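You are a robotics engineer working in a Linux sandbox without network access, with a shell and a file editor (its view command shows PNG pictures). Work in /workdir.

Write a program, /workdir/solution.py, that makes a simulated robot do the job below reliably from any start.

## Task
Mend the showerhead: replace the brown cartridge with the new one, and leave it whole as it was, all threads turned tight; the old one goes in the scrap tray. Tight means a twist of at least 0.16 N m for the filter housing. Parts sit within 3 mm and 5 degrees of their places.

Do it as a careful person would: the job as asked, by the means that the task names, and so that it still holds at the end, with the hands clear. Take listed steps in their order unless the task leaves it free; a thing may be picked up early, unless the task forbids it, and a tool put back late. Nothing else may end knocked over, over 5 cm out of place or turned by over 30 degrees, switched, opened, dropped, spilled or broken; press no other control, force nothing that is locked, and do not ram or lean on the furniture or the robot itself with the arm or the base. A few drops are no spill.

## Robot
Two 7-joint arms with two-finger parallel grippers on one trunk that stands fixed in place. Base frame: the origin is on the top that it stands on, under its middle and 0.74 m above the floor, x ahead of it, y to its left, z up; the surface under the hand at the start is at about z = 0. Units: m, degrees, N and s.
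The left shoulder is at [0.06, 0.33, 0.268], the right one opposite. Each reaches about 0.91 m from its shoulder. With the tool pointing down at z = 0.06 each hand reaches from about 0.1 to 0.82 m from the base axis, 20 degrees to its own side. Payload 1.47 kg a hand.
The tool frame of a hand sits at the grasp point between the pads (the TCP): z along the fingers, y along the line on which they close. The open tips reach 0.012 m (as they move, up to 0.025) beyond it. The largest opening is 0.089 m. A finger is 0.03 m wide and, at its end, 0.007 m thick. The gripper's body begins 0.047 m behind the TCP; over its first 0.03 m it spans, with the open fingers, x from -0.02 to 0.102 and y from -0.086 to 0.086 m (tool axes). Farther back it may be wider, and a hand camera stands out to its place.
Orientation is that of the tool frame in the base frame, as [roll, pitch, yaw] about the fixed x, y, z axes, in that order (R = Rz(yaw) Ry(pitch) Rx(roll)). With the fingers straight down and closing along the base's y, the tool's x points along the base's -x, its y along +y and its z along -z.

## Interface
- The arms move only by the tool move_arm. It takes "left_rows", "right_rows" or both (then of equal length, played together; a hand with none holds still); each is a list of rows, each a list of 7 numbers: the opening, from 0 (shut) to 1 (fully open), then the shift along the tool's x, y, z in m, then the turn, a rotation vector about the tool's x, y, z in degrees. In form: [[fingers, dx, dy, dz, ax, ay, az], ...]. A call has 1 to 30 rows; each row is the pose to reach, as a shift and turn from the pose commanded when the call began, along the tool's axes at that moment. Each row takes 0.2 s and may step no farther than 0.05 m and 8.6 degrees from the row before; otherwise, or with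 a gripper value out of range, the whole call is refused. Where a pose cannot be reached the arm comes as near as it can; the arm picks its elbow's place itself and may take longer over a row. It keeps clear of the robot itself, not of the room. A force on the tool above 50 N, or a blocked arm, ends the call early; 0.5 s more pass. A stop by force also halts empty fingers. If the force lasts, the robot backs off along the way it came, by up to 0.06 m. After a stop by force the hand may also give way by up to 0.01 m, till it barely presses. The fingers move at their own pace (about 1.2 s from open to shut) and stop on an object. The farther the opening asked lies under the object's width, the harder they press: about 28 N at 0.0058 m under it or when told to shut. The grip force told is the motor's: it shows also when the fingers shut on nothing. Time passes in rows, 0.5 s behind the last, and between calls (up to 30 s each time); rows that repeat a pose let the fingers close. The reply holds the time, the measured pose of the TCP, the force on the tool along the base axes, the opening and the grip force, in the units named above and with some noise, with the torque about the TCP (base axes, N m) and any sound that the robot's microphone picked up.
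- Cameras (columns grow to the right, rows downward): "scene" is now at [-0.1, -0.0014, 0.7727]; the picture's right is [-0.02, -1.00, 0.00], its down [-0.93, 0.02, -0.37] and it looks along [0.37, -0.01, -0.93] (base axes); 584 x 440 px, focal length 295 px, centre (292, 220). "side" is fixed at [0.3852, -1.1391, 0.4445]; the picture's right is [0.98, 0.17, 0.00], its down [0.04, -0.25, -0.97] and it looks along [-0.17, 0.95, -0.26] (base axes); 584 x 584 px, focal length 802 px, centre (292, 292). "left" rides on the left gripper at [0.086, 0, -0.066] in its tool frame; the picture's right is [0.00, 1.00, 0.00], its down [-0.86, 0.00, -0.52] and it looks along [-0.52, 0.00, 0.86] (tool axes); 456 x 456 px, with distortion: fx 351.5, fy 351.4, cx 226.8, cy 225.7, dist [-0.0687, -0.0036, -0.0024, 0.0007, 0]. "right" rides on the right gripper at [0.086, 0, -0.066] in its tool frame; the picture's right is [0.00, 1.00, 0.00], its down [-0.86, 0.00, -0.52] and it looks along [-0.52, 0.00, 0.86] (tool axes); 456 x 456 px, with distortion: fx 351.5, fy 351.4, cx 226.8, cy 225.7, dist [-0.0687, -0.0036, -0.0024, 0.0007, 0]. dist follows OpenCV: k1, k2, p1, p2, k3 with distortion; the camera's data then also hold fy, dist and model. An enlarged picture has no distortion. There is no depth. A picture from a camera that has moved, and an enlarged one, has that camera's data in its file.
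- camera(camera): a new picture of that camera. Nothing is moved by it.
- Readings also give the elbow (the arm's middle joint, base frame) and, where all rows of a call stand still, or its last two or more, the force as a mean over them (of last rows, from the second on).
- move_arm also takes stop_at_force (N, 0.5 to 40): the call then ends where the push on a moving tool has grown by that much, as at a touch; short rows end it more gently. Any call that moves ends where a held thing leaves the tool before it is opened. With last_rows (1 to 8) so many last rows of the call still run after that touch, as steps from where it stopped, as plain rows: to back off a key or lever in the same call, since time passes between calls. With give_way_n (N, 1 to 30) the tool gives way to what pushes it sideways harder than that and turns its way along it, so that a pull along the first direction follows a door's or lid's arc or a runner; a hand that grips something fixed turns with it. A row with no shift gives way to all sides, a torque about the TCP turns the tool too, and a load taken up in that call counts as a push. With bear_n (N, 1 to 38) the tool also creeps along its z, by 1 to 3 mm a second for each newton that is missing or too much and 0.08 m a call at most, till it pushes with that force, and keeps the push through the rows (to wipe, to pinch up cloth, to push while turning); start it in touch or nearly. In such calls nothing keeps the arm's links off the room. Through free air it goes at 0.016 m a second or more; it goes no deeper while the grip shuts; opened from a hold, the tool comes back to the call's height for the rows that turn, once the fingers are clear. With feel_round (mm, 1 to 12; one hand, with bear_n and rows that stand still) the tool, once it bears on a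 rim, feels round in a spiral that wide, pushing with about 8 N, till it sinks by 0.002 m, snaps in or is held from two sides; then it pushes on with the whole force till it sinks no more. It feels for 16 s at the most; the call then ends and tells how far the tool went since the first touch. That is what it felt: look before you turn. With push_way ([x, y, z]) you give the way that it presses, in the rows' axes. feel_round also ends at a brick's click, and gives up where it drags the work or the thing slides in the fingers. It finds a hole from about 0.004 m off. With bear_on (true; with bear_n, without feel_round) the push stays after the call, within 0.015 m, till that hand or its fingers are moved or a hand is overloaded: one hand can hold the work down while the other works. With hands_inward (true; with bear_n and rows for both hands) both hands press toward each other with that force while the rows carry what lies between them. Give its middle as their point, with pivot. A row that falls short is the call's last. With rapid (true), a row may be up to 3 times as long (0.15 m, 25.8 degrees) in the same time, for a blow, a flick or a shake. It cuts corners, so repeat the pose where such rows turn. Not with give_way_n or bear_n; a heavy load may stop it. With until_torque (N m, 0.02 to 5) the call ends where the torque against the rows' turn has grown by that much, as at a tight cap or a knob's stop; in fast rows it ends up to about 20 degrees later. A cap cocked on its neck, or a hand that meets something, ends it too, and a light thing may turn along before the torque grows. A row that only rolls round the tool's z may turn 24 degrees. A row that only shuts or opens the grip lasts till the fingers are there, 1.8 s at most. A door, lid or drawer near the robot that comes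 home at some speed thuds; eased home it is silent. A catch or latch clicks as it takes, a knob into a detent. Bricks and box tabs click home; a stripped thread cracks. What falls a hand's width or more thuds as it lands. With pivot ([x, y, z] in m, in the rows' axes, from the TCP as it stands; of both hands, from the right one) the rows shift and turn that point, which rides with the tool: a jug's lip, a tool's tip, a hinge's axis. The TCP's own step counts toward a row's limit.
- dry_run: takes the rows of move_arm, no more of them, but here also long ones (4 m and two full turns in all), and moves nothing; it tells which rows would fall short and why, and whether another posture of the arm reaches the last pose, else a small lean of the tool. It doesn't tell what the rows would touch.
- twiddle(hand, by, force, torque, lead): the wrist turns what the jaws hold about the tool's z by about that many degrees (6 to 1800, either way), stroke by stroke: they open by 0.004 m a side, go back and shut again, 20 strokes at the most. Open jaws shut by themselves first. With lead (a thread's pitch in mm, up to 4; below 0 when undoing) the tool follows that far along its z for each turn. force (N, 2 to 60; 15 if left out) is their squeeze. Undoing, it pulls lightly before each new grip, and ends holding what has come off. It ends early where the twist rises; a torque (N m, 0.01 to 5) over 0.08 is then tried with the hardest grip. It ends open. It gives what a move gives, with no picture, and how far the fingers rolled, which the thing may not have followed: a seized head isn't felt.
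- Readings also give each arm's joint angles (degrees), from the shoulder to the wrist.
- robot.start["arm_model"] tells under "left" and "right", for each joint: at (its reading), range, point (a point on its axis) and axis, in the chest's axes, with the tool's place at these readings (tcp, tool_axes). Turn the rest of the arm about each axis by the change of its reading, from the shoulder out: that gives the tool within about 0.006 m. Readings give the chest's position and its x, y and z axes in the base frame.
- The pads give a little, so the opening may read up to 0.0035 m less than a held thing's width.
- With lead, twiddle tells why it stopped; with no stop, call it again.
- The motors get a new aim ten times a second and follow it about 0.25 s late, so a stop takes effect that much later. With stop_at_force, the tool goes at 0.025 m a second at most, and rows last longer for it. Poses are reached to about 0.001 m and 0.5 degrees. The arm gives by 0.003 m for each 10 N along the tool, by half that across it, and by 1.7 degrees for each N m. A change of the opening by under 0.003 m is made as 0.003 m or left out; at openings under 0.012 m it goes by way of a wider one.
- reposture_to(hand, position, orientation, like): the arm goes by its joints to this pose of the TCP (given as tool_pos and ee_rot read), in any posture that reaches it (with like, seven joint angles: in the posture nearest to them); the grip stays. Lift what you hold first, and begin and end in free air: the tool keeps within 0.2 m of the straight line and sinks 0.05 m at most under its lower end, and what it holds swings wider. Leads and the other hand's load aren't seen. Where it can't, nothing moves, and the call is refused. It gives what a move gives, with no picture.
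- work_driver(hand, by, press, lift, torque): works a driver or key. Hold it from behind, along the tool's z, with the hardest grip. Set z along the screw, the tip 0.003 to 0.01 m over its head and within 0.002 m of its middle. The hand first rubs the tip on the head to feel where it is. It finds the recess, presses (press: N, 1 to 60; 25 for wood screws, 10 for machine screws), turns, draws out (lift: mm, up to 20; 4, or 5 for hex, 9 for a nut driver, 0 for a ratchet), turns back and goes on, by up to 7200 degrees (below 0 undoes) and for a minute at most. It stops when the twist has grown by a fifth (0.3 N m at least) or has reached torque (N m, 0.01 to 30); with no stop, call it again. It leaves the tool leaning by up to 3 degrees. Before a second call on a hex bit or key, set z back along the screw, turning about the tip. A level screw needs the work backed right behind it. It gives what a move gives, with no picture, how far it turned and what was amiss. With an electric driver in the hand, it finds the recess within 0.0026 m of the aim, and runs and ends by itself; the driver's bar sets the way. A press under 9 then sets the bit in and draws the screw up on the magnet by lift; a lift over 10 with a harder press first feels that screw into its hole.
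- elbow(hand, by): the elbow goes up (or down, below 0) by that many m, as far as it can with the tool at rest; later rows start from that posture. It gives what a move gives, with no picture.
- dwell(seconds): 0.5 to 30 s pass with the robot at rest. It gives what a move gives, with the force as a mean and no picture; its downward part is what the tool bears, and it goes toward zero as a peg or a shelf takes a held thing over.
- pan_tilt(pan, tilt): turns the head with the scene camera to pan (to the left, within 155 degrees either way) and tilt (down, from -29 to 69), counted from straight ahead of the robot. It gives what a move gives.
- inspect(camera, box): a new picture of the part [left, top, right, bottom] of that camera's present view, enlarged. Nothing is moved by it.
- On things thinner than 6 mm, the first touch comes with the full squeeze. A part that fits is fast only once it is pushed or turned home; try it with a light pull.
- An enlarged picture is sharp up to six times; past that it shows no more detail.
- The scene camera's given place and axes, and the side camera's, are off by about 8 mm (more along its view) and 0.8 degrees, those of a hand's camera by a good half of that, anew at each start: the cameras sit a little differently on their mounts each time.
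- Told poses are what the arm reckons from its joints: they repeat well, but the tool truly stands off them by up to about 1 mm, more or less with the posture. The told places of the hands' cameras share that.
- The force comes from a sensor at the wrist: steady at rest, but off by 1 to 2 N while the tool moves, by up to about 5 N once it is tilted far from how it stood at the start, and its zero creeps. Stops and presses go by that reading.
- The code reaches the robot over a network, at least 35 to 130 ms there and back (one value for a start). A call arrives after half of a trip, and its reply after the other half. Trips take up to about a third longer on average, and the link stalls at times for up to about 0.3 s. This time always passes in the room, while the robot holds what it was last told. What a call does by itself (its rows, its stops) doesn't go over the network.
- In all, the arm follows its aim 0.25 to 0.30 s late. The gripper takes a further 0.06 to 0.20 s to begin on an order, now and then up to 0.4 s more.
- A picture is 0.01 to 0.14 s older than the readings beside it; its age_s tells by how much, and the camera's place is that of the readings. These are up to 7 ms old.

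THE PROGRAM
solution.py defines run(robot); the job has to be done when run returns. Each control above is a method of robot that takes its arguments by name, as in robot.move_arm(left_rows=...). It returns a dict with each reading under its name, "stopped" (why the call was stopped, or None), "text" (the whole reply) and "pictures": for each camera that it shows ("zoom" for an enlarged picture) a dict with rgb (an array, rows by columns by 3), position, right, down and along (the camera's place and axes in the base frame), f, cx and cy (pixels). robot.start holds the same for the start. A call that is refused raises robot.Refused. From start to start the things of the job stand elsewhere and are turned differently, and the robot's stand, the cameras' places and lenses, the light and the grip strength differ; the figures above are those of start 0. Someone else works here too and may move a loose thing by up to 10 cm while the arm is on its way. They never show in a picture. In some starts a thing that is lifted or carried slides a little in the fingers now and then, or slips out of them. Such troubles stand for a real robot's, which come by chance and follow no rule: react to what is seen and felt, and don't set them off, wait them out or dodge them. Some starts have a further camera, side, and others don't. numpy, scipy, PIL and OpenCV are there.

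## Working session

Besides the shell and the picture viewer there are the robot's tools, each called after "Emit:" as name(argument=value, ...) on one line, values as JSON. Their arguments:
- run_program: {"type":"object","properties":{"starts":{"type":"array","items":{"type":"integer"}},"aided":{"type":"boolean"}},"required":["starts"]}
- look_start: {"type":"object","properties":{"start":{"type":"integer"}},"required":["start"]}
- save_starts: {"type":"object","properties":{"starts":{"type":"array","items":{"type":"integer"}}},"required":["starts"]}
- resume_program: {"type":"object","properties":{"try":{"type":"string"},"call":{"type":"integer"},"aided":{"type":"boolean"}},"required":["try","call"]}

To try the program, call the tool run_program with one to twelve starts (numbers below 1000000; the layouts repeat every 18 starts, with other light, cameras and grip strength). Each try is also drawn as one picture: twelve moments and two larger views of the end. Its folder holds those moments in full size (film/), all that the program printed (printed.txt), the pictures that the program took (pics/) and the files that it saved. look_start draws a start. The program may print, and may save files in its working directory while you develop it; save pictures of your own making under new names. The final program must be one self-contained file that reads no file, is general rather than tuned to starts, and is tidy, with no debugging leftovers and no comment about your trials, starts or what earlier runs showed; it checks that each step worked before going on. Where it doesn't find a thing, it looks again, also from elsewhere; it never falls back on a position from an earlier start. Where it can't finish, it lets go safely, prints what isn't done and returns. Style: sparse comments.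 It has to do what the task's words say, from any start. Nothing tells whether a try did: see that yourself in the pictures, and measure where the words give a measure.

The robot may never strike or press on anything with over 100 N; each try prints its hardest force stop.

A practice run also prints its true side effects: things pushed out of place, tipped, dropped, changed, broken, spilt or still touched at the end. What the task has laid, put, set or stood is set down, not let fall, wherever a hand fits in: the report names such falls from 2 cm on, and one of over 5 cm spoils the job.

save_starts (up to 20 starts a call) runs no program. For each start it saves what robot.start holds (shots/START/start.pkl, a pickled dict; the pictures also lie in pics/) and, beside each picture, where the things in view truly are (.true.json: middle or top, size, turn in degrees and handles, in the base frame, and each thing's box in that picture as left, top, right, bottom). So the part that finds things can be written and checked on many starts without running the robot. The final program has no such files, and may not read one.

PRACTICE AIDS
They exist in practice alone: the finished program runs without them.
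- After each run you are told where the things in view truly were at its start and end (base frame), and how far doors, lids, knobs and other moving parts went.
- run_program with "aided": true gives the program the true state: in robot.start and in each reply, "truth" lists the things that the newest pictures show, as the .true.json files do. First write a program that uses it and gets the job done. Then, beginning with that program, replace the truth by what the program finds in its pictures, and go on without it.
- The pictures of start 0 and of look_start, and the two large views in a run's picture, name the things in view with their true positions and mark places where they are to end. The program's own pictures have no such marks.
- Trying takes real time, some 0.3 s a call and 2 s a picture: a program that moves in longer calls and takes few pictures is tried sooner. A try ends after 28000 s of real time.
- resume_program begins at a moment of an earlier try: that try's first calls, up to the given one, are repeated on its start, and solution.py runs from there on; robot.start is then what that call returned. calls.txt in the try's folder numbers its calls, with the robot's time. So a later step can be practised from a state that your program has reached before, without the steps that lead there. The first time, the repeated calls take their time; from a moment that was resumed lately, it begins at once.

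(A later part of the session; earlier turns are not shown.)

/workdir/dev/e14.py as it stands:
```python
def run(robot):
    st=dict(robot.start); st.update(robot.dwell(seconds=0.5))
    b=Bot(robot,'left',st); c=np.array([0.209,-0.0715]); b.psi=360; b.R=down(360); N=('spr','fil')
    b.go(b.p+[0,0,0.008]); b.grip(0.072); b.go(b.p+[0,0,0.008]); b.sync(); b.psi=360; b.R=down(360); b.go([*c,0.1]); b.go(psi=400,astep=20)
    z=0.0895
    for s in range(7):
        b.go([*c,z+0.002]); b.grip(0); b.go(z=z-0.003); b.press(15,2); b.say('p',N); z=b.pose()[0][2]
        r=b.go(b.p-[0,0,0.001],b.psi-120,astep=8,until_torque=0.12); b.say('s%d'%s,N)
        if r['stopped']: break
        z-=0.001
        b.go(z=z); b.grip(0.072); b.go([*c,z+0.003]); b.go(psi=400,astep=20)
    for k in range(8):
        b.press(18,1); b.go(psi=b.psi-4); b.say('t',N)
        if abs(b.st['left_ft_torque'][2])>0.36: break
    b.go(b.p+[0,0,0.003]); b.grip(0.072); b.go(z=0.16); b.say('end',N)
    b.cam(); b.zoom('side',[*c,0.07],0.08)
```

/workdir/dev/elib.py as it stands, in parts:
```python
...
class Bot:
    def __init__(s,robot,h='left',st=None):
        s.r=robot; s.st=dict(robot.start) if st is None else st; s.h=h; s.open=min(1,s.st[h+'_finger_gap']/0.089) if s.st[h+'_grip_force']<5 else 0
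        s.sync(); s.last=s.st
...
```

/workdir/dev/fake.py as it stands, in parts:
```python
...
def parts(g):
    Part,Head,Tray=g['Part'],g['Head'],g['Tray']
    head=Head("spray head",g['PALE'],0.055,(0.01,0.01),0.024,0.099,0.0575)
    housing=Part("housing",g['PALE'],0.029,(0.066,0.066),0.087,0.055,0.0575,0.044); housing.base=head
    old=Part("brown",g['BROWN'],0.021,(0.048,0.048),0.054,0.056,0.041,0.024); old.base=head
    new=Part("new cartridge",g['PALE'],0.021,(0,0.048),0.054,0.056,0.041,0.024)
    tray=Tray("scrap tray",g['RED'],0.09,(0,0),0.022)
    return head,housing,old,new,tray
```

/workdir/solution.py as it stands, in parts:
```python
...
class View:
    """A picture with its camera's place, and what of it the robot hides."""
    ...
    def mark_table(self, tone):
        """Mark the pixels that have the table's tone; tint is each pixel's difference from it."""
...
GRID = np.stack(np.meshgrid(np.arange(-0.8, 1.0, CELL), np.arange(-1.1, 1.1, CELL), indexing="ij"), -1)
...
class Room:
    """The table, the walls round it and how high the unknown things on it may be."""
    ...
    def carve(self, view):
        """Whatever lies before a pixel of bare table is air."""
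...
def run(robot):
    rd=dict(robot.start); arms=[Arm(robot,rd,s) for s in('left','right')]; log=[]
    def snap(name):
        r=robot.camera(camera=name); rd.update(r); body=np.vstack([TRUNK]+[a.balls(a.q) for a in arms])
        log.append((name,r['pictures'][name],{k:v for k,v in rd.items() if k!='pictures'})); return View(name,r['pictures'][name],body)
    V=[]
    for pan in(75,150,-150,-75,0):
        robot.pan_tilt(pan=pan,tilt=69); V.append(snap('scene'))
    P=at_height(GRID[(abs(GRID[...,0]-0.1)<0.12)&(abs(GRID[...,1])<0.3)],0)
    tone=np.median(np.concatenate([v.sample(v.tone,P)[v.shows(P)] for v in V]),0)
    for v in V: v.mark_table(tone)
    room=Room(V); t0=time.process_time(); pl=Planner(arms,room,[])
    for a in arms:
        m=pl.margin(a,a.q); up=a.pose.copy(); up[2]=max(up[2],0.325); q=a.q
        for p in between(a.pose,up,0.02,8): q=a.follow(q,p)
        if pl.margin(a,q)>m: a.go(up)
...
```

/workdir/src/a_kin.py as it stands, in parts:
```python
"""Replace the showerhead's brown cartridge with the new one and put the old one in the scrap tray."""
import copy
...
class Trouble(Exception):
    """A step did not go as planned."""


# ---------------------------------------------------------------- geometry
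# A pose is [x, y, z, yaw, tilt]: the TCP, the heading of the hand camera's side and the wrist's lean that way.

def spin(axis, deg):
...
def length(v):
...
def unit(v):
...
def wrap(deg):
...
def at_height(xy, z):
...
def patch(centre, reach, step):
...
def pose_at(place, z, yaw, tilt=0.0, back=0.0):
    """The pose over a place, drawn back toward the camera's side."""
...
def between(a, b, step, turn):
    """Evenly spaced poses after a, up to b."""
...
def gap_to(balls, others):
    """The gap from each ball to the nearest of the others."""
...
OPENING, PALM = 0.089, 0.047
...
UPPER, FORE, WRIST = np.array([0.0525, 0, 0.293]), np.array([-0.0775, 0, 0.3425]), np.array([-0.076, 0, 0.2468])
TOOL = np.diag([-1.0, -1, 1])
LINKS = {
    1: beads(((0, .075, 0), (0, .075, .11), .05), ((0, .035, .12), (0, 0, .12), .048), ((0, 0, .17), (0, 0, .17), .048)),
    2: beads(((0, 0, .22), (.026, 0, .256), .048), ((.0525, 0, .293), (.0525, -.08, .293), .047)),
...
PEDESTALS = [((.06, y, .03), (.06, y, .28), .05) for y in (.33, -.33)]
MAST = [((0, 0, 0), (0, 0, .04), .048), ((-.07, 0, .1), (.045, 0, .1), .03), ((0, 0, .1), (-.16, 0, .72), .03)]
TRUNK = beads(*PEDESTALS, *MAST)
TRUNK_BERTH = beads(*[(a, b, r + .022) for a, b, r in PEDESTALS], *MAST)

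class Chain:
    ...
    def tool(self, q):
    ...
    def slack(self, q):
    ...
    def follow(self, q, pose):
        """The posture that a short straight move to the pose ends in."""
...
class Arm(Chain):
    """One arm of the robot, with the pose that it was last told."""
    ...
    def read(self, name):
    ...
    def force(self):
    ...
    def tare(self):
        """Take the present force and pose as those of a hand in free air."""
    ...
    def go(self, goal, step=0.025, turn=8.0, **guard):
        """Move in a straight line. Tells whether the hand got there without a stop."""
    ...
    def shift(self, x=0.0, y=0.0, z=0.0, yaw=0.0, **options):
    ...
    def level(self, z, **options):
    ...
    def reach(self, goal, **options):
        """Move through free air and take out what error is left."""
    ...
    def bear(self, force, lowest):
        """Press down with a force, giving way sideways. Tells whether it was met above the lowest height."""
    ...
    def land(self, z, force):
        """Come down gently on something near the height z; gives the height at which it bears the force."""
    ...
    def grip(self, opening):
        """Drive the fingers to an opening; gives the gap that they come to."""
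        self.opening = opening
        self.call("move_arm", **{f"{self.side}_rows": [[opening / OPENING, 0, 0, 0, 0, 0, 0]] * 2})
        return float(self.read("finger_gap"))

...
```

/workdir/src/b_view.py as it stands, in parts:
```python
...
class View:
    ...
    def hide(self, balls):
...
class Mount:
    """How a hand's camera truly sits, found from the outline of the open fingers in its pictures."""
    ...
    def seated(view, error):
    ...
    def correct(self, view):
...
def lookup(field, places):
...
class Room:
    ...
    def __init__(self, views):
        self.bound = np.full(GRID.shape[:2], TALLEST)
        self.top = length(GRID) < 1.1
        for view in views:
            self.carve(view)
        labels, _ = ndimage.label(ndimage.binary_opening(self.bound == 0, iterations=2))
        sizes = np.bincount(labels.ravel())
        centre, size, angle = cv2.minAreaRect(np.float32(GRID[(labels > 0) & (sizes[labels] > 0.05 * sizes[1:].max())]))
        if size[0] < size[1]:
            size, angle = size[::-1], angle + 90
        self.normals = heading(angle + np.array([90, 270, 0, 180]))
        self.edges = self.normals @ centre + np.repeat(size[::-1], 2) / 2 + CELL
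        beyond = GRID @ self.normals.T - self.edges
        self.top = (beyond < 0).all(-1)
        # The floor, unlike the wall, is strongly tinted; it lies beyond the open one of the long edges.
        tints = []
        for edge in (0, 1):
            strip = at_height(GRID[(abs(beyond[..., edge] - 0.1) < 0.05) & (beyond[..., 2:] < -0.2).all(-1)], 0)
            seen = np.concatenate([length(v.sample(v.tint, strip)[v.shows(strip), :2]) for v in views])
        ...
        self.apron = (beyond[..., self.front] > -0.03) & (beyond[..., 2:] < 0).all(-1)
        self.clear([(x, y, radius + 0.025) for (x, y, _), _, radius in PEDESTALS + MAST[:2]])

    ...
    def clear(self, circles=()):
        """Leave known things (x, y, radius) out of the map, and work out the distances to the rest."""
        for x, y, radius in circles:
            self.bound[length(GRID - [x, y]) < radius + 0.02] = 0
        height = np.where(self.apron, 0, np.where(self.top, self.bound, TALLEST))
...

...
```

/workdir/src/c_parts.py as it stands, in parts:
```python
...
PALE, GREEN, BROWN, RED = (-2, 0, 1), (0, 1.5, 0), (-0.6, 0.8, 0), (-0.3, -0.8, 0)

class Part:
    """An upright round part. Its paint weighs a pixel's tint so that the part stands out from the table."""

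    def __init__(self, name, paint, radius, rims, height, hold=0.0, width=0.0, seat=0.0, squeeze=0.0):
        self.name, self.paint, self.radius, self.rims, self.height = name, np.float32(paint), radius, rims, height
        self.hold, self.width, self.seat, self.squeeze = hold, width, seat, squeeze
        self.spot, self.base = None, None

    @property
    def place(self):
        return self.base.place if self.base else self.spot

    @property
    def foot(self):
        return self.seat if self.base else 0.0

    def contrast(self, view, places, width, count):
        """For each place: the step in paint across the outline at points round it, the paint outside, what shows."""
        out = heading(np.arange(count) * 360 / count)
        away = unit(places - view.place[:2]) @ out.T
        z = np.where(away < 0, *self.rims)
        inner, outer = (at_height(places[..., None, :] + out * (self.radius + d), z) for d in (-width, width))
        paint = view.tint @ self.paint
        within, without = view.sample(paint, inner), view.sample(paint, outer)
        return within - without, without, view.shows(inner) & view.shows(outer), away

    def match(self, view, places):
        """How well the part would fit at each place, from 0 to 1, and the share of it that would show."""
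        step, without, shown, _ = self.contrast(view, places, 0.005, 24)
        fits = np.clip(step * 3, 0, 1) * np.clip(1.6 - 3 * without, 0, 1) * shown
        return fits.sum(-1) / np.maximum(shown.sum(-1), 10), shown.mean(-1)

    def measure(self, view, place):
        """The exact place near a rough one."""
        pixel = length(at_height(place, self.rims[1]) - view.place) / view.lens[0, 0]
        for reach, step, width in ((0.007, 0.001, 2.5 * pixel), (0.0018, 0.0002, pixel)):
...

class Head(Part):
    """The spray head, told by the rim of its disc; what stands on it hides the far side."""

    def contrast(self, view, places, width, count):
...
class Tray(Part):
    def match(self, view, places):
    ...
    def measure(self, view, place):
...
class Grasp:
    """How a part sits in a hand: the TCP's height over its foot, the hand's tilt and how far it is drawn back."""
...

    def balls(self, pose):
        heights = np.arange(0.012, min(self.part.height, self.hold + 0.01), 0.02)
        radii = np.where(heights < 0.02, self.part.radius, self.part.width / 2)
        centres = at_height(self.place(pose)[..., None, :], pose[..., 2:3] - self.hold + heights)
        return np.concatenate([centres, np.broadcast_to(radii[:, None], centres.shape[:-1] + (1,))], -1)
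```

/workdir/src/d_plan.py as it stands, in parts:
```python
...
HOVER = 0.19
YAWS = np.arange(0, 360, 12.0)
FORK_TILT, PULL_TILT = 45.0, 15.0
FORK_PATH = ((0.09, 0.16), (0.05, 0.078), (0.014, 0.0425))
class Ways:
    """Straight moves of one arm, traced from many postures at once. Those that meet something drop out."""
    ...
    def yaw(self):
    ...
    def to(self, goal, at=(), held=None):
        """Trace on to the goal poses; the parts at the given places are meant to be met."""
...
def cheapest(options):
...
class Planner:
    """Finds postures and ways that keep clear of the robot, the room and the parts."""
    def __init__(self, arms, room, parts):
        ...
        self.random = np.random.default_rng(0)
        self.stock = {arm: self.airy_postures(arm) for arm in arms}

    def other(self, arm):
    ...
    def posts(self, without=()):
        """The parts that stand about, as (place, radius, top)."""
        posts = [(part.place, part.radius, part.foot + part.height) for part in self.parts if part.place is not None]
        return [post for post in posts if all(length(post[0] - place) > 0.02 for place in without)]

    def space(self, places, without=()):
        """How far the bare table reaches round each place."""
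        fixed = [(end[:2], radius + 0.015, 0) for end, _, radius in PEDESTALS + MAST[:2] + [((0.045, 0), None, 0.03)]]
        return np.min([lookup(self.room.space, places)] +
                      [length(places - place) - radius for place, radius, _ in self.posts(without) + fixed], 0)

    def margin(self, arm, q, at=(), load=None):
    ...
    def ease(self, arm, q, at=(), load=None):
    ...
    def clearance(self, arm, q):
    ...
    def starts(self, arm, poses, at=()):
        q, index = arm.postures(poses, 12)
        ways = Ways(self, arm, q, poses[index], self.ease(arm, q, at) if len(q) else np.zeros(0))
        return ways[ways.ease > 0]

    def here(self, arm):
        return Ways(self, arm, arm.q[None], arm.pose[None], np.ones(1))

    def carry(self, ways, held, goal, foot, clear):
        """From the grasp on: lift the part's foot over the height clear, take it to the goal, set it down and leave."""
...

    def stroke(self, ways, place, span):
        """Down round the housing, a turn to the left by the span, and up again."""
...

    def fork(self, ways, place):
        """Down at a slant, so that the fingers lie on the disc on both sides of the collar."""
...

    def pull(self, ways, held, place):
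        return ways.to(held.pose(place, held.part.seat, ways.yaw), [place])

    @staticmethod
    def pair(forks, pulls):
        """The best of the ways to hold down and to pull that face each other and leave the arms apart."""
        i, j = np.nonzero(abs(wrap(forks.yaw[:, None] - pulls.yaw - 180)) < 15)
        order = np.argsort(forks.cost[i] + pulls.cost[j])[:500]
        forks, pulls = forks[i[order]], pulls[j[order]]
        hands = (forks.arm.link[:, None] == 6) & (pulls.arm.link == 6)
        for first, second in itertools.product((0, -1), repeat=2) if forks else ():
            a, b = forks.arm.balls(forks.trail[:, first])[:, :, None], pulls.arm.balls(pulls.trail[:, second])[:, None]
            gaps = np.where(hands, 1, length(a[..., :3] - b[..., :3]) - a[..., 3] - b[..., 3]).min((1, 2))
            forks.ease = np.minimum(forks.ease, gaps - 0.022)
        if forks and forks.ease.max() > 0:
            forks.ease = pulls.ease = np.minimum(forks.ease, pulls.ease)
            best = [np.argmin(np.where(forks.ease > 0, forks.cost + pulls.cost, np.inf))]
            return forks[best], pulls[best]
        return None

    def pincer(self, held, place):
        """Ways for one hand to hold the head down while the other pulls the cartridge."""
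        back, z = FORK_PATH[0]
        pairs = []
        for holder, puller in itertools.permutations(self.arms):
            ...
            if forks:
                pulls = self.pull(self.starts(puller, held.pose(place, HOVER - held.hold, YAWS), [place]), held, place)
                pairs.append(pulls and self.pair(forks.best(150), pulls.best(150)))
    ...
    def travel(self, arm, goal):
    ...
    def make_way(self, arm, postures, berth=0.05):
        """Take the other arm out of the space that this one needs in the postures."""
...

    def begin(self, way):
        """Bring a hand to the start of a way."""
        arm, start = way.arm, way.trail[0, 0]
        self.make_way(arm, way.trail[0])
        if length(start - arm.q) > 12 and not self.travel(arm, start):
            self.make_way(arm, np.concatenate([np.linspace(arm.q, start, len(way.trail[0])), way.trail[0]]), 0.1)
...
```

```bash
cd /workdir && python - <<'E'
s=open('src/c_parts.py').read()
a=s.index('class Part:'); b=s.index('    def contrast(self, view, places, width, count):\n        """For')
s=s[:a]+'''class Part:
    """An upright round part. Its paint weighs a pixel's tint so that the part stands out from the table.

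    tiers are its (radius, top) steps, rims the heights of its near and far outline, hold the TCP's height over its foot.
    """

    def __init__(self, name, paint, tiers, rims, hold=0.0, width=0.0, seat=0.0, squeeze=0.0):
        self.name, self.paint, self.tiers, self.rims = name, np.float32(paint), tiers, rims
        self.radius, self.height = tiers[0][0], tiers[-1][1]
        self.hold, self.width, self.seat, self.squeeze = hold, width, seat, squeeze
        self.stand(None)

    def stand(self, where):
        """Note that the part is on another part, at a place on the table, or nowhere that is known."""
        self.base, self.spot = (where, None) if isinstance(where, Part) else (None, where)
        self.foot = self.foot_on(where)

    def foot_on(self, where):
        return self.seat if isinstance(where, Head) else where.seat if isinstance(where, Tray) else 0.0

    @property
    def place(self):
        return self.base.place if self.base else self.spot

    def balls(self, place, foot):
        heights = np.arange(0.012, self.height + 0.005, 0.02)
        radii = np.array([[next((r for r, top in self.tiers if top > z), self.tiers[-1][0])] for z in heights])
        centres = at_height(place[..., None, :], np.asarray(foot)[..., None] + heights)
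        return np.concatenate([centres, np.broadcast_to(radii, centres.shape[:-1] + (1,))], -1)

'''+s[b:]
s=s.replace("z = np.where(away < 0, *self.rims)","z = self.foot + np.where(away < 0, *self.rims)").replace("at_height(place, self.rims[1]) - view.place","at_height(place, self.foot + self.rims[1]) - view.place")
a=s.index('    def balls(self, pose):')
s=s[:a]+'''    def balls(self, pose):
        return self.part.balls(self.place(pose), pose[..., 2] - self.hold)


def place_of(where):
    return where.place if isinstance(where, Part) else where
'''
open('src/c_parts.py','w').write(s)

s=open('src/d_plan.py').read()
s=s.replace('''        posts = [(part.place, part.radius, part.foot + part.height) for part in self.parts if part.place is not None]
        return [post for post in posts if all(length(post[0] - place) > 0.02 for place in without)]
''','''        return [(part.place, radius, part.foot + top) for part in self.parts for radius, top in part.tiers
                if part.place is not None and all(length(part.place - place) > 0.02 for place in without)]
''')
s=s.replace('''        self.stock = {arm''','''        self.shunned, self.reserved = [], None
        self.stock = {arm''')
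s=s.replace('''        ways = Ways(self, arm, q, poses[index], self.ease(arm, q, at) if len(q) else np.zeros(0))
''','''        ways = Ways(self, arm, q, poses[index], self.ease(arm, q, at) if len(q) else np.zeros(0))
        for failed in self.shunned:
            ways.ease[length(q - failed) < 25] = -1
''')
a=s.index('    def carry('); b=s.index('    def stroke(')
s=s[:a]+'''    def spots(self, part, cost):
        """Free places on the table for the part, the cheapest first and no two close together."""
        places = GRID[::2, ::2].reshape(-1, 2)
        space = self.space(places, [] if part.place is None or part.base else [part.place]) - part.radius
        places, space = places[space > 0.03], space[space > 0.03]
        if self.reserved is not None:
            space = np.minimum(space, gap_to(part.balls(places, np.zeros(len(places))), self.reserved).min(-1) + 0.01)
        cost = np.where(space > 0.03, cost(places) - 4 * np.minimum(space, 0.07), np.inf)
        while cost.min() < np.inf:
            place = places[cost.argmin()]
            cost[length(places - place) < 0.05] = np.inf
            yield place

    def carry(self, ways, held, where):
        """From the grasp on: lift the part clear, take it over, set it down and leave."""
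        if not ways:
            return None
        part, source, goal = held.part, held.place(ways.pose[0]), place_of(where)
        foot = part.foot_on(where)
        below = [other.foot + other.height for other in self.parts if other.place is not None and part not in (other, other.base)
                 and min(length(other.place - source), length(other.place - goal)) < 0.02]
        clear = max(below, default=0) + 0.015
        ends = np.unique(self.starts(ways.arm, held.pose(goal, foot, YAWS[::2]), [goal]).yaw)
        across = (goal - source)[::-1] * [-1, 1]
        found = None
        for rise, bend in itertools.product((0, 0.05, 0.1), (0, 0.3, -0.3, 0.6, -0.6)) if len(ends) else ():
            if not bend:
                lifted = ways.level(clear + rise + held.hold, [source], held).best(60)
            index, end = np.nonzero(abs(wrap(ends - lifted.yaw[:, None])) < 150)
            trial = lifted[index]
            over = held.pose(goal, clear + rise, trial.yaw + wrap(ends[end] - trial.yaw))
            trial = trial.to((trial.pose + over) / 2 + [*bend * across, 0, 0, 0], [source, goal], held)
            if trial:
                trial = trial.to(held.pose(goal, clear + rise, 2 * trial.yaw - trial.stops[:, -2, 3]), [source, goal], held)
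            found = cheapest([found, trial.best(30).level(foot + held.hold, [goal], held).level(HOVER, [goal])])
            if found and found.ease[0] > 0.7 * min(ways.ease.max(), 0.012):
                break
        if found:
            found.held, found.where = held, where
        return found

    def grasps(self, part):
        """Ways down to the part as (grasp, ways): upright, and with a lean where it stands on the table."""
        helds = [Grasp(part, part.hold + 0.0001 * tilt, tilt) for tilt in ([0] if isinstance(part.base, Head) else [0, 20])]
        return [(held, self.descend(self.starts(arm, pose_at(part.place, HOVER, YAWS, held.tilt)), held))
                for held in helds for arm in self.arms]

    @staticmethod
    def descend(ways, held):
        return ways.to(held.pose(held.part.place, held.part.foot, ways.yaw), [held.part.place])

    def direct(self, grasps, where):
        way = None
        for upright in (True, False):
            if upright or not isinstance(where, Head) and not (way and way.ease[0] > 0.008):
                way = cheapest([way] + [self.carry(ways, held, where) for held, ways in grasps if upright == (held.tilt == 0)])
        return way

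    def transfer(self, part, grasps, where):
        """A way to take the part where it belongs, or to a place from which it gets there. None asks for any free place."""
        source = next((held.place(ways.pose[0]) for held, ways in grasps if ways), None)
        if source is None:
            return None
        best = None if where is None else self.direct(grasps, where)
        worth = best.ease[0] + 0.008 if best else 0
        goal = source if where is None else place_of(where)
        spots = self.spots(part, lambda places: length(places - source) + 1.5 * length(places - goal))
        for tried, spot in enumerate(itertools.islice(spots, 25)):
            if worth > 0.012 or best and tried > 5:
                break
            way = self.direct(grasps, spot) if length(spot - source) > 0.03 else None
            if way and way.ease[0] > worth:
                onward = way
                if where is not None:
                    before = part.base or part.spot
                    part.stand(spot)
                    onward = self.direct(self.grasps(part), where)
                    part.stand(before)
                if onward and onward.ease[0] > worth:
                    best, worth = way, min(way.ease[0], onward.ease[0])
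        return best

'''+s[b:]
a=s.index('    def stroke('); b=s.index('    def fork(')
s=s[:a]+'''    @staticmethod
    def stroke(options, place):
        """Down round the housing, the longest turn to the left that is easy, and up again."""
        options, found = [ways.to(pose_at(place, 0.084, ways.yaw), [place]) for ways in options], None
        for span in (150, 120, 90, 60, 40):
            way = cheapest(ways.to(ways.pose + [0, 0, 0, span, 0], [place]).level(HOVER, [place]) for ways in options)
            if way and (not found or way.ease[0] > found.ease[0] + 0.003):
                found, way.span = way, span
            if found and found.ease[0] > 0.01:
                break
        return found

    def turning(self, place):
        return self.stroke([self.starts(arm, pose_at(place, HOVER, YAWS), [place]) for arm in self.arms], place)

'''+s[b:]
s=s.replace('''    def pull(self, ways, held, place):
        return ways.to(held.pose(place, held.part.seat, ways.yaw), [place])

''','')
s=s.replace("pulls = self.pull(self.starts(puller, held.pose(place, HOVER - held.hold, YAWS), [place]), held, place)","pulls = self.descend(self.starts(puller, held.pose(place, HOVER - held.hold, YAWS), [place]), held)")
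s=s.replace('''    def pincer(self, held, place):''','''    def pincer(self, held):''').replace('''        back, z = FORK_PATH[0]
        pairs = []''','''        place, (back, z), pairs = held.part.place, FORK_PATH[0], []''')
s=s.replace('''    def begin(self, way):
        """Bring a hand to the start of a way."""
        arm, start = way.arm, way.trail[0, 0]
        self.make_way(arm, way.trail[0])
''','''    def begin(self, way, together=False):
        """Bring a hand to the start of a way; together leaves the other hand where it is, if that can be."""
        arm, start = way.arm, way.trail[0, 0]
        if not together:
            self.make_way(arm, way.trail[0])
''')
open('src/d_plan.py','w').write(s)
E
cat > src/e_bench.py <<'E'


# ---------------------------------------------------------------- finding and moving things

class Bench:
    """The robot at its table: finds the parts and moves them about."""

    def __init__(self, robot, parts):
        self.parts, readings = parts, dict(robot.start)
        self.arms = [Arm(robot, readings, side) for side in ("left", "right")]
        self.call = self.arms[0].call
        self.mounts = {arm.side: Mount(arm) for arm in self.arms}
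        for side, mount in self.mounts.items():
            mount.correct(View(side, robot.start["pictures"][side]))
        self.tones, self.room, self.planner = {}, None, None

    def shoot(self, camera):
        view = View(camera, self.call("camera", camera=camera)["pictures"][camera])
        if camera in self.mounts:
            view = self.mounts[camera].correct(view)
        view.hide(np.concatenate([TRUNK] + [arm.body for arm in self.arms]))
        return view

    def look(self, camera):
        view = self.shoot(camera)
        tones = view.tones(GRID[self.planner.space(GRID) > 0.015])
        if len(tones) > 40:
            self.tones[camera] = np.median(tones, 0)
        view.mark_table(self.tones.get(camera, self.tones["scene"]))
        return view

    def survey(self, wanted):
        """Map the table with the head's camera and the hands' ones, and find the wanted parts."""
        views = []
        for pan in (75, 150, -150, -75, 0):
            self.call("pan_tilt", pan=pan, tilt=69)
            views.append(self.shoot("scene"))
        near = GRID[(abs(GRID - [0.1, 0]) < [0.12, 0.3]).all(-1)]
        self.tones["scene"] = np.median(np.concatenate([view.tones(near) for view in views]), 0)
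        for view in views:
            view.mark_table(self.tones["scene"])
        self.room = Room(views)
        self.planner = Planner(self.arms, self.room, self.parts)
        for arm in self.arms:
            self.rise(arm, 0.325)
        for count, view in enumerate(self.scout(self.room.top & (abs(GRID - [0.2, 0]) < [0.26, 0.68]).all(-1), 14), 1):
            views.append(view)
            self.room.carve(view)
            self.room.clear()
            if count >= 7 and all(part.place is not None or self.locate(part, views, 0.8) for part in wanted):
                break
        for part in wanted:
            if part.place is None and not self.locate(part, views, 0.25):
                raise Trouble(f"the {part.name} was not found")
        self.room.clear([(*part.place, part.radius) for part in wanted])

    def rise(self, arm, z):
        """Lift a hand straight up as far as that brings it nearer to nothing."""
        q, top, least = arm.q, arm.pose, min(self.planner.clearance(arm, arm.q), 0.01) - 0.002
        for pose in between(arm.pose, np.maximum(arm.pose, [-9, -9, z, -np.inf, -90]), 0.02, 8):
            q = arm.follow(q, pose)
            if self.planner.clearance(arm, q) < least or arm.slack(q) < 10:
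                break
            top = pose
        arm.go(top)

    def scout(self, zone, count):
        """Pictures of a zone of the grid, each from the place where a free hand sees the most that is new."""
        zone = zone & (np.indices(zone.shape) % 3 == 0).all(0)
        cells, unseen, eyes = at_height(GRID[zone], 0.02), np.ones(zone.sum()), [np.full(3, 9.0)]
        for _ in range(count):
            options = []
            for arm in (arm for arm in self.arms if not arm.held):
                q = self.planner.stock[arm]
                q = q[np.argsort(length(q - arm.q))[:900]]
                q = q[self.planner.clearance(arm, q) > 0.022][:400]
                place, turn = arm.tool(q)
                eye = place + turn @ CAMERA
                rays = cells - eye[:, None]
                right, down, along = np.moveaxis(unit(rays) @ turn @ CAMERA_AXES.T, -1, 0)
                seen = (np.maximum(abs(right), abs(down)) < 0.58 * along) & ((down < 0.1 * along) | (abs(right) < 0.3 * along))
                for ball in TRUNK[::2]:
                    ahead = (ball[:3] - eye)[:, None]
                    nearest = np.clip((unit(rays) * ahead).sum(-1), 0, length(rays))
                    seen &= length(unit(rays) * nearest[..., None] - ahead) > ball[3] + 0.01
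                worth = seen * unit(rays)[..., 2] ** 2
                gain = worth @ (unseen * np.where(self.room.height[zone] > 0, 2.5, 1)) / (1 + length(q - arm.q) / 500)
                gain *= np.minimum(length(eye[:, None] - eyes).min(1) / 0.15, 1)
                options += [(gain[i], arm, q[i], worth[i]) for i in np.argsort(-gain)[:3]]
            for _, arm, q, worth in sorted(options, key=lambda option: -option[0]):
                if self.planner.travel(arm, q):
                    view = self.look(arm.side)
                    eyes.append(view.place)
                    unseen *= 1 - 0.8 * worth
                    yield view
                    break

    def locate(self, part, views, needed=0.2, near=None, reach=0.13):
        """Find a part on the table, near a place or among the unknown things. Tells whether the views agree on it."""
        places = patch([0, 0], 0.9, 0.004) if near is None else patch(near, reach, 0.004)
        possible = lookup(np.float32(self.room.top), places) > 0.5
        if near is None:
            possible &= lookup(np.float32(ndimage.binary_dilation(self.room.bound > 0, iterations=4)), places) > 0.5
        possible &= gap_to(at_height(at_height(places, 0.03), 0), TRUNK) > part.radius
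        others = [other.balls(other.place, other.foot) for other in self.parts
                  if other.place is not None and part not in (other, other.base) and not isinstance(other, Tray)]
        total, looks = np.zeros(possible.shape), []
        for view in views:
            view = copy.copy(view)
            view.hidden = view.hidden.copy()
            view.hide(np.concatenate(others + [np.zeros((0, 4))]))
            fit, shown = np.zeros((2, *possible.shape))
            fit[possible], shown[possible] = part.match(view, places[possible])
            weight = (shown > 0.35) * (0.3 if view.name == "scene" else 1)
            total += (ndimage.maximum_filter(fit, 7) - 0.5) * weight
            looks.append((view, ndimage.uniform_filter(fit, 2) * weight * np.sqrt(shown)))
        if near is not None:
            total -= length(places - near)  / 2
        if total.max() < needed:
            return False
        around = length(places - places[np.unravel_index(total.argmax(), total.shape)]) < 0.03
        view, fit = max(looks, key=lambda look: look[1][around].max())
        part.stand(part.measure(view, places[around][fit[around].argmax()]))
        return True

    def search(self, part, near):
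        """Look for a part that is not where it was, from one place after another."""
        views = []
        for view in self.scout(self.room.top & (length(GRID - near) < 0.2), 8):
            views = views[-2:] + [view]
            if self.locate(part, views, 0.3, near, 0.25):
                return
        raise Trouble(f"the {part.name} was lost")

    def sight(self, arm, part):
        """Measure where the part is, or what it stands on. Tells whether that is still where it was."""
        part = part.base or part
        before = part.place
        if not self.locate(part, [self.look(arm.side)], near=before):
            self.search(part, before)
            return False
        return length(part.place - before) < 0.015

    def approach(self, part, plan, check):
        """Bring a hand over the part by the way that plan gives; check traces that way again from there."""
        for _ in range(6):
            way = plan()
            if not way:
                raise Trouble(f"no hand can get at the {part.name}")
            way.arm.grip(OPENING)
            self.planner.begin(way)
            if self.sight(way.arm, part):
                checked = check(way, self.planner.here(way.arm))
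                if checked:
                    return checked
                self.planner.shunned.append(way.trail[0, 0])
        raise Trouble(f"the hand did not get over the {part.name}")

    def holds(self, arm):
        return arm.read("grip_force") > 5 and abs(arm.read("finger_gap") - arm.held.part.width) < 0.004

    def fetch(self, part, where):
        """Take hold of the part with the hand that gets it furthest."""
        def check(way, here):
            return way if self.planner.descend(here, way.held) else None

        way = self.approach(part, lambda: self.planner.transfer(part, self.planner.grasps(part), where), check)
        arm, held = way.arm, way.held
        grasp = held.pose(part.place, part.foot, arm.pose[3])
        above = max(part.foot + part.height + 0.026, grasp[2] + 0.04, 0.13 * isinstance(part.base or part, Head))
        arm.reach(grasp + [0, 0, above - grasp[2], 0, 0])
        if not self.sight(arm, part):
            raise Trouble(f"the {part.name} has moved")
        grasp = held.pose(part.place, part.foot, arm.pose[3])
        arm.reach(grasp + [0, 0, above - grasp[2], 0, 0])
        if not arm.go(grasp, step=0.005, stop_at_force=6):
            raise Trouble(f"the hand met something at the {part.name}")
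        arm.grip(part.squeeze)
        arm.held = held
        if not self.holds(arm):
            arm.held = None
            raise Trouble(f"the fingers missed the {part.name}")
        return arm

    def deliver(self, arm, where):
        """Carry the held part toward where it belongs and set it down. Tells whether it is there now."""
        held, part = arm.held, arm.held.part
        for _ in range(5):
            way = self.planner.transfer(part, [(held, self.planner.here(arm))], where)
            if not way:
                raise Trouble(f"there is no way to carry the {part.name}")
            self.planner.make_way(arm, way.trail[0])
            if part.place is not None:
                self.lift(arm)
            for pose in way.stops[0, 1:4]:
                self.carry(arm, pose)
            if not isinstance(way.where, Part) or self.sight(arm, way.where):
                self.carry(arm, held.pose(place_of(way.where), arm.pose[2] - held.hold, arm.pose[3]))
                if self.set_down(arm, way.where):
                    return where is None or way.where is where
        raise Trouble(f"the {part.name} would not go to its place")

    def lift(self, arm):
        """Lift the part a little and feel that nothing else comes along."""
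        part = arm.held.part
        arm.shift(z=0.008, step=0.002)
        if not isinstance(part, Head) and arm.force[2] < -2.6:
            arm.shift(z=-0.008, step=0.002)
            self.release(arm)
            raise Stuck(f"the {part.name} is still fast")
        part.stand(None)

    def carry(self, arm, pose):
        try:
            arm.reach(pose, step=0.02)
        finally:
            if not self.holds(arm):
                part, arm.held = arm.held.part, None
                part.stand(arm.pose[:2].copy())
                raise Trouble(f"the {part.name} slipped out of the fingers")

    def set_down(self, arm, where):
        held, part = arm.held, arm.held.part
        over, z = arm.pose.copy(), part.foot_on(where) + held.hold
        on_head = isinstance(where, Head)
        landed = arm.land(z + on_head * part.proud, part.push if on_head else 3)
        print("landed", part.name, round(1000 * (landed - z), 1), arm.force.round(1))
        if not -0.005 < landed - z - on_head * part.proud < (0.003 if on_head else 0.015):
            self.carry(arm, over)
            return False
        arm.bear(1.5, z - 0.006)
        part.stand(where if isinstance(where, Part) else held.place(arm.pose))
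        self.release(arm)
        return True

    def release(self, arm):
        arm.held = None
        arm.grip(OPENING)
        arm.level(max(HOVER, arm.pose[2]), step=0.015)
        arm.tare()

    def bring(self, part, where):
        """Take a part onto another, to a place, or with None to any free place."""
        for _ in range(8):
            try:
                arm = next((arm for arm in self.arms if arm.held), None) or self.fetch(part, where)
                if self.deliver(arm, where):
                    return
            except Stuck:
                raise
            except Trouble as trouble:
                print(f"Trying again: {trouble}.")
                for arm in self.arms:
                    if not arm.held:
                        self.release(arm)
        raise Trouble(f"the {part.name} could not be moved")
E
cat > src/f_job.py <<'E'


# ---------------------------------------------------------------- the job

PITCH, THREAD, TIGHT = 0.003, 1150, 0.3


class Job(Bench):
    def __init__(self, robot):
        cartridge = dict(tiers=[(0.021, 0.054)], hold=0.056, width=0.041, seat=0.024)
        self.head = Head("spray head", PALE, [(0.055, 0.02), (0.029, 0.056)], (0.01, 0.01), hold=0.099, width=0.0575)
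        self.housing = Part("filter housing", PALE, [(0.029, 0.087)], (0.066, 0.066), hold=0.055, width=0.0575,
                            seat=0.044, proud=0.0095)
        self.vitamin = Part("vitamin cartridge", GREEN, [(0.021, 0.034)], (0, 0.023), hold=0.0265, width=0.041,
                            seat=0.072, squeeze=0.038)
        self.old = Part("brown cartridge", BROWN, rims=(0.048, 0.048), **cartridge)
        self.new = Part("new cartridge", PALE, rims=(0, 0.048), push=18, **cartridge)
        self.tray = Tray("scrap tray", RED, [(0.088, 0.022)], (0, 0), seat=0.004)
        for part in (self.housing, self.vitamin, self.old):
            part.stand(self.head)
        super().__init__(robot, [self.head, self.housing, self.vitamin, self.old, self.new, self.tray])
        self.pulling = Grasp(self.old, 0.0605, PULL_TILT, 0.006)
        self.home = self.top = None

    def steps(self):
        return [
            ("find the parts", lambda: self.survey([self.head, self.tray, self.new])),
            ("make room to work", self.make_room),
            ("take off the filter housing", self.take_off_housing),
            ("take off the strainer and the vitamin cartridge", lambda: self.bring(self.vitamin, None)),
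            ("pull out the brown cartridge", self.pull_out),
            ("put the brown cartridge in the scrap tray", lambda: self.bring(self.old, self.tray)),
            ("put in the new cartridge", lambda: self.bring(self.new, self.head)),
            ("press the new cartridge home", self.press_home),
            ("put back the vitamin cartridge and the strainer", lambda: self.bring(self.vitamin, self.head)),
            ("put on the filter housing", lambda: self.bring(self.housing, self.head)),
            ("screw the filter housing tight", self.screw_on),
            ("stand the showerhead in its place", self.put_back),
        ]

    def make_room(self):
        """Move the showerhead if the two hands cannot work on it where it stands."""
        head, planner = self.head, self.planner
        self.home, best = head.place, (0, None, None)
        grasps = planner.grasps(head)
        spots = planner.spots(head, lambda places: 2 * length(places - self.home))
        for tried, spot in enumerate(itertools.chain([self.home], itertools.islice(spots, 40))):
            if best[0] > 0.016 - 0.0005 * tried:
                break
            head.stand(spot)
            pair = planner.pincer(self.pulling)
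            turn = pair and planner.turning(spot)
            head.stand(self.home)
            worth = min(pair[0].ease[0], turn.ease[0], turn.span / 6000) + 0.004 * (tried == 0) if turn else 0
            if worth > best[0] and (tried == 0 or planner.direct(grasps, spot)):
                best = worth, spot, pair
        worth, spot, pair = best
        print("bench", self.home.round(3), spot, round(worth, 3), tried)
        if not pair:
            raise Trouble("there is no place where both hands can work")
        if spot is not self.home:
            self.bring(head, spot)
        planner.reserved = np.concatenate([way.arm.balls(way.trail[0, ::2]).reshape(-1, 4) for way in pair])

    def put_back(self):
        if length(self.head.place - self.home) > 0.02:
            self.bring(self.head, self.home)

    def over_housing(self):
        """Bring a hand round the housing. Gives it, with the two yaws between which it can turn."""
        way = self.approach(self.head, lambda: self.planner.turning(self.head.place),
                            lambda _, here: self.planner.stroke([here], self.head.place))
        arm = way.arm
        arm.reach(pose_at(self.head.place, 0.16, arm.pose[3]))
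        if not self.sight(arm, self.head):
            raise Trouble("the showerhead has moved")
        arm.reach(pose_at(self.head.place, 0.16, arm.pose[3]))
        arm.grip(0.074)
        if not arm.level(0.101, step=0.005, stop_at_force=6):
            raise Trouble("the hand met something at the filter housing")
        return arm, arm.pose[3], arm.pose[3] + way.span

    def regrip(self, arm, yaw, z, palm=0.0):
        """Open, roll to the yaw and take the housing again; with palm, bear down on its top first and give its height."""
        arm.grip(0.072)
        arm.go(pose_at(self.head.place, z, arm.pose[3]))
        arm.shift(yaw=yaw - arm.pose[3], turn=20)
        arm.tare()
        top = arm.land(0.084, palm) + PALM if palm else None
        if abs(arm.grip(0) - self.housing.width) > 0.004:
            raise Trouble("the fingers missed the filter housing")
        return top

    @staticmethod
    def twist(arm):
        return float(arm.read("ft_torque")[2])

    def unscrew(self):
        """The palm presses the loose head on the table while the thread is broken free; after that it turns lightly."""
        arm, first, last = self.over_housing()
        self.regrip(arm, min(first + 90, last), 0.101)
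        for press in (20, 28, 35, 35):
            top = self.regrip(arm, first, 0.101, press)
            self.top = self.top or top
            rest = self.twist(arm)
            arm.shift(yaw=min(last - first, 50), turn=4)
            print("break", round(top, 4), round(self.twist(arm) - rest, 2), arm.force.round(1))
            loose = abs(self.twist(arm) - rest) < 0.17
            arm.bear(2, 0)
            if loose:
                break
        else:
            raise Trouble("the filter housing would not come loose")
        for _ in range(math.ceil((THREAD - (top - self.top) / PITCH * 360) / (last - first))):
            self.regrip(arm, first, 0.101)
            arm.shift(yaw=last - first, turn=15)
        self.release(arm)

    def take_off_housing(self):
        for _ in range(3):
            self.unscrew()
            self.housing.foot += self.housing.proud
            try:
                return self.bring(self.housing, None)
            except Stuck:
                self.housing.stand(self.head)
        raise Trouble("the filter housing stays on its thread")

    def pull_out(self):
        """One hand's fingers lie on the disc and hold it down while the other hand pulls."""
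        planner, head, held = self.planner, self.head, self.pulling
        for _ in range(5):
            pair = planner.pincer(held)
            if not pair:
                raise Trouble("the two hands cannot get at the brown cartridge")
            (fork, pull), (holder, puller) = pair, (way.arm for way in pair)
            for arm in self.arms:
                arm.grip(OPENING)
            planner.begin(pull)
            if not self.sight(puller, head):
                continue
            planner.begin(fork, together=True)
            if length(puller.pose[:3] - pull.stops[0, 0, :3]) > 0.02 or not self.sight(puller, head):
                continue
            fork = planner.fork(planner.here(holder), head.place)
            if fork and planner.descend(planner.here(puller), held):
                break
            planner.shunned += [way.trail[0, 0] for way in pair]
        else:
            raise Trouble("the two hands did not get to the brown cartridge")
        away, slant, down = fork.stops[0]
        holder.grip(0.07)
        puller.grip(0.06)
        holder.reach(slant)
        holder.go(down + [0, 0, 0.008, 0, 0], step=0.005, stop_at_force=6)
        landed = holder.land(down[2], 7)
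        print("fork", round(landed, 4), holder.force.round(1))
        grasp = held.pose(head.place, self.old.seat, puller.pose[3])
        puller.reach(grasp + [0, 0, 0.03, 0, 0])
        puller.go(grasp, step=0.005, stop_at_force=8)
        print("gap", puller.grip(0), puller.force.round(1))
        puller.held = held
        puller.shift(z=0.01, step=0.002)
        print("pull", puller.force.round(1), holder.force.round(1))
        puller.shift(z=0.04, step=0.004)
        print("pulled", puller.force.round(1), holder.force.round(1), puller.read("finger_gap"))
        self.old.stand(None)
        self.carry(puller, grasp + [0, 0, 0.08, 0, 0])
        holder.level(down[2] + 0.008)
        holder.go(slant)
        holder.go(away)
        planner.reserved = None

    def press_home(self):
        """Push on the cartridge with the shut fingertips; their height tells whether it is seated."""
        def plan(options):
            return cheapest(ways.to(pose_at(self.head.place, 0.1, ways.yaw), [self.head.place]) for ways in options)

        arm = self.approach(self.head, lambda: plan(self.planner.starts(arm, pose_at(self.head.place, HOVER, YAWS)) for arm in self.arms),
                            lambda _, here: plan([here])).arm
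        arm.grip(0)
        arm.reach(pose_at(self.head.place, 0.15, arm.pose[3]))
        landed = arm.land(0.103, 20)
        print("home", round(landed, 4), arm.force.round(1))
        arm.level(0.13)
        self.release(arm)

    def screw_on(self):
        arm, first, last = self.over_housing()
        for _ in range(math.ceil((THREAD + 500) / (last - first))):
            self.regrip(arm, last, 0.101)
            arm.bear(7, 0.09)
            if not arm.shift(z=-PITCH * (last - first) / 360, yaw=first - last, until_torque=0.1):
                break
        print("snug", _, round(last - arm.pose[3]), self.twist(arm))
        for _ in range(3):
            top = self.regrip(arm, last, 0.101, 18)
            rest = self.twist(arm)
            while abs(self.twist(arm) - rest) < TIGHT and arm.pose[3] > max(first, last - 75):
                arm.shift(yaw=-3)
            twist = abs(self.twist(arm) - rest)
            print("tight", round(1000 * (top - self.top), 1), round(last - arm.pose[3]), round(twist, 2), arm.force.round(1))
            if twist >= TIGHT:
                break
        arm.bear(2, 0)
        self.release(arm)


def run(robot):
    job = Job(robot)
    steps = job.steps()
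    for index, (name, step) in enumerate(steps):
        try:
            step()
        except Trouble as trouble:
            print(f"Stopped: {trouble}. Not done: {'; '.join(name for name, _ in steps[index:])}.")
            return
    for arm in job.arms:
        job.rise(arm, 0.28)
E
python - <<'E'
s=open('/workdir/src/c_parts.py').read()
s=s.replace("hold=0.0, width=0.0, seat=0.0, squeeze=0.0):","hold=0.0, width=0.0, squeeze=0.0, seat=0.0, proud=0.0, push=3.0):").replace("self.hold, self.width, self.seat, self.squeeze = hold, width, seat, squeeze","self.hold, self.width, self.squeeze, self.seat, self.proud, self.push = hold, width, squeeze, seat, proud, push")
open('/workdir/src/c_parts.py','w').write(s)
s=open('/workdir/src/a_kin.py').read()
s=s.replace('''    """A step did not go as planned."""
''','''    """A step did not go as planned."""


class Stuck(Trouble):
    """A part did not come off."""
''').replace("TOOL = np.diag([-1.0, -1, 1])\n","TOOL = np.diag([-1.0, -1, 1])\nCAMERA, CAMERA_AXES = np.array([0.086, 0, -0.066]), np.array([[0, 1, 0], [-0.86, 0, -0.52], [-0.52, 0, 0.86]])\n")
open('/workdir/src/a_kin.py','w').write(s)
E
cat > dev/debug.py <<'E'


# ---- practice only
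import pickle, time, traceback
np.set_printoptions(precision=4, suppress=True, linewidth=170)
LOG = open("log.txt", "w")
def note(*a):
    print(*a, file=LOG, flush=True)
_say = print
NAMES = {"vitamin cartridge": "vitamin cartridge"}
def truth(rd, name):
    for t in rd.get("truth", []) or []:
        if t["name"] == name and ("centre" in t or name == "scrap tray"):
            return t
class Spy:
    def __init__(s, robot):
        s.robot, s.n, s.start, s.Refused, s.rd = robot, 0, robot.start, robot.Refused, dict(robot.start)
    def __getattr__(s, name):
        def call(**k):
            s.n += 1
            r = getattr(s.robot, name)(**k); s.rd.update(r)
            extra = [l for l in r["text"].split("\n") if not l.startswith(("left_", "right_", "chest", "head pan", "time_s", "taken")) and "joints allow" not in l and l.strip()]
            if extra and name != "camera": note("  #%d" % s.n, name, [e[:230] for e in extra])
            return r
        return call
def wrap_method(cls, name, after):
    f = getattr(cls, name)
    def g(self, *a, **k):
        t = time.process_time(); r = f(self, *a, **k); after(self, a, r, time.process_time() - t); return r
    setattr(cls, name, g)
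def located(self, a, r, t):
    part = a[0]; tr = truth(SPY.rd, part.name)
    err = None if not (r and tr) else ((part.place - (tr.get("centre") or tr["top"])[:2]) * 1000).round(1)
    note("#%d locate" % SPY.n, part.name, a[1][-1].name, r, part.place, "err", err, "z %.3f" % a[1][-1].place[2], tr and tr.get("tilt"))
wrap_method(Bench, "locate", located)
wrap_method(Planner, "transfer", lambda s, a, r, t: note("#%d transfer" % SPY.n, a[0].name, r and (r.arm.side, getattr(r.where, "name", r.where), "tilt", r.held.tilt, "ease %.3f" % r.ease[0], r.stops[0, :, 3].round(), r.stops[0, :, 2]), "%.1fs" % t))
wrap_method(Planner, "route", lambda s, a, r, t: note("#%d route" % SPY.n, a[0].side, None if r is None else len(r), "%.1fs" % t))
wrap_method(Planner, "begin", lambda s, a, r, t: note("#%d begin" % SPY.n, a[0].arm.side, a[0].arm.pose, "dq", abs(a[0].arm.q - a[0].trail[0, 0]).max().round(), "ease %.3f" % a[0].ease[0], getattr(a[0], "span", "")))
def print(*a, **k):
    if k: return _say(*a, **k)
    note("#%d" % SPY.n, *a)
    if str(a[0]).startswith(("Stopped", "Trying", "END", "Trace")): _say("#%d" % SPY.n, *a)
_run = run
def run(robot):
    global SPY
    SPY = Spy(robot)
    try:
        _run(SPY)
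    except Exception:
        print(traceback.format_exc()[-1500:])
    LOG.close()
E
cat > dev/mk.sh <<'E'
#!/bin/bash
cd /workdir; cat src/*.py > tmp/final.py; if [ "$1" = final ]; then cp tmp/final.py solution.py; else cat tmp/final.py dev/debug.py $1 > solution.py; fi; python -m py_compile solution.py; python -m pyflakes tmp/final.py 2>/dev/null; wc -l tmp/final.py
E
chmod +x dev/mk.sh; dev/mk.sh
```

```text
1386 tmp/final.py
```

Emit:
run_program(starts=[11], aided=true)

```text
start 11: the program ran to its end; ended at 58 s after 39 calls; force stops 0; side effects: none; picture: runs/027_start11/film.png
truly, at the start (base frame, m): spray head middle [0.161, -0.027, 0.028], turned -90.0 degrees; new cartridge middle [0.182, -0.245, 0.027], turned -173.0 degrees; filter housing middle [0.161, -0.027, 0.088], turned -90.0 degrees; scrap tray top [0.227, 0.148, 0.004], turned -90.0 degrees; leaflet middle [0.473, -0.22, 0.133], turned -108.0 degrees; pen pot middle [0.365, 0.13, 0.05], turned -97.0 degrees; scrap tray middle [0.227, 0.148, 0.011], turned -90.0 degrees
truly, at the end (base frame, m): spray head middle [0.161, -0.027, 0.028], turned -90.0 degrees; new cartridge middle [0.182, -0.245, 0.027], turned -173.0 degrees; filter housing middle [0.161, -0.027, 0.088], turned -90.0 degrees; scrap tray top [0.227, 0.148, 0.004], turned -90.0 degrees; pen pot middle [0.585, 0.43, 0.05], turned -99.0 degrees; pen pot middle [0.365, 0.13, 0.05], turned -97.0 degrees
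```

```bash
cd /workdir && cat runs/027_start11/printed.txt | tail -20; ls runs/027_start11; cat runs/027_start11/log.txt; wc -l src/*.py
```

```text
calls.txt
film
film.png
log.txt
pics
printed.txt
solution.py
#12 route left 2 0.1s
#14 route right 2 0.0s
#17 route left 2 0.1s
#21 route left 2 0.1s
#25 route left 2 0.1s
#29 route right 2 0.1s
#33 route left 3 0.1s
#39 ution.py", line 961, in <genexpr>
    if count >= 7 and all(part.place is not None or self.locate(part, views, 0.8) for part in wanted):
                                                    ~~~~~~~~~~~^^^^^^^^^^^^^^^^^^
  File "solution.py", line 1415, in g
    t = time.process_time(); r = f(self, *a, **k); after(self, a, r, time.process_time() - t); return r
                                 ~^^^^^^^^^^^^^^^
  File "solution.py", line 1015, in locate
    possible &= gap_to(at_height(at_height(places, 0.03), 0), TRUNK) > part.radius
                       ~~~~~~~~~^^^^^^^^^^^^^^^^^^^^^^^^^^^^
  File "solution.py", line 63, in at_height
    return np.concatenate([np.broadcast_to(xy, shape + (2,)), np.broadcast_to(z, shape)[..., None]], -1)
                           ~~~~~~~~~~~~~~~^^^^^^^^^^^^^^^^^^
    return _broadcast_to(array, shape, subok=subok, readonly=True)
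    it = np.nditer(
        (array,), flags=['multi_index', 'refs_ok', 'zerosize_ok'] + extras,
        op_flags=['readonly'], itershape=shape, order='C')
ValueError: operands could not be broadcast together with remapped shapes [original->remapped]: (451,451,3)  and requested shape (451,451,2)

  320 src/a_kin.py
  160 src/b_view.py
  104 src/c_parts.py
  327 src/d_plan.py
  256 src/e_bench.py
  219 src/f_job.py
 1386 total
```

```bash
cd /workdir && python - <<'E'
s=open('src/a_kin.py').read()
s=s.replace("TRUNK_BERTH = ","FEET = [((.06, .33), .065), ((.06, -.33), .065), ((0, 0), .06), ((.045, 0), .04)]\nTRUNK_BERTH = ")
open('src/a_kin.py','w').write(s)
s=open('src/b_view.py').read()
s=s.replace("self.clear([(x, y, radius + 0.025) for (x, y, _), _, radius in PEDESTALS + MAST[:2]])","self.clear([(place, radius + 0.01) for place, radius in FEET])")
s=s.replace("""(x, y, radius) out""","(place, radius) out").replace("""for x, y, radius in circles:
            self.bound[length(GRID - [x, y])""","""for place, radius in circles:
            self.bound[length(GRID - place)""")
open('src/b_view.py','w').write(s)
s=open('src/d_plan.py').read()
s=s.replace('''        fixed = [(end[:2], radius + 0.015, 0) for end, _, radius in PEDESTALS + MAST[:2] + [((0.045, 0), None, 0.03)]]
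        return np.min([lookup(self.room.space, places)] +
                      [length(places - place) - radius for place, radius, _ in self.posts(without) + fixed], 0)
''','''        gaps = [length(places - place) - radius for place, radius, *_ in self.posts(without) + FEET]
        return np.min([lookup(self.room.space, places), *gaps], 0)
''')
open('src/d_plan.py','w').write(s)
s=open('src/e_bench.py').read()
s=s.replace("        possible &= gap_to(at_height(at_height(places, 0.03), 0), TRUNK) > part.radius\n","        for place, radius in FEET:\n            possible &= length(places - place) > radius\n").replace("[(*part.place, part.radius) for part in wanted]","[(part.place, part.radius) for part in wanted]").replace("length(places - near)  / 2","length(places - near) / 2")
open('src/e_bench.py','w').write(s)
E
dev/mk.sh
```

```text
1387 tmp/final.py
```

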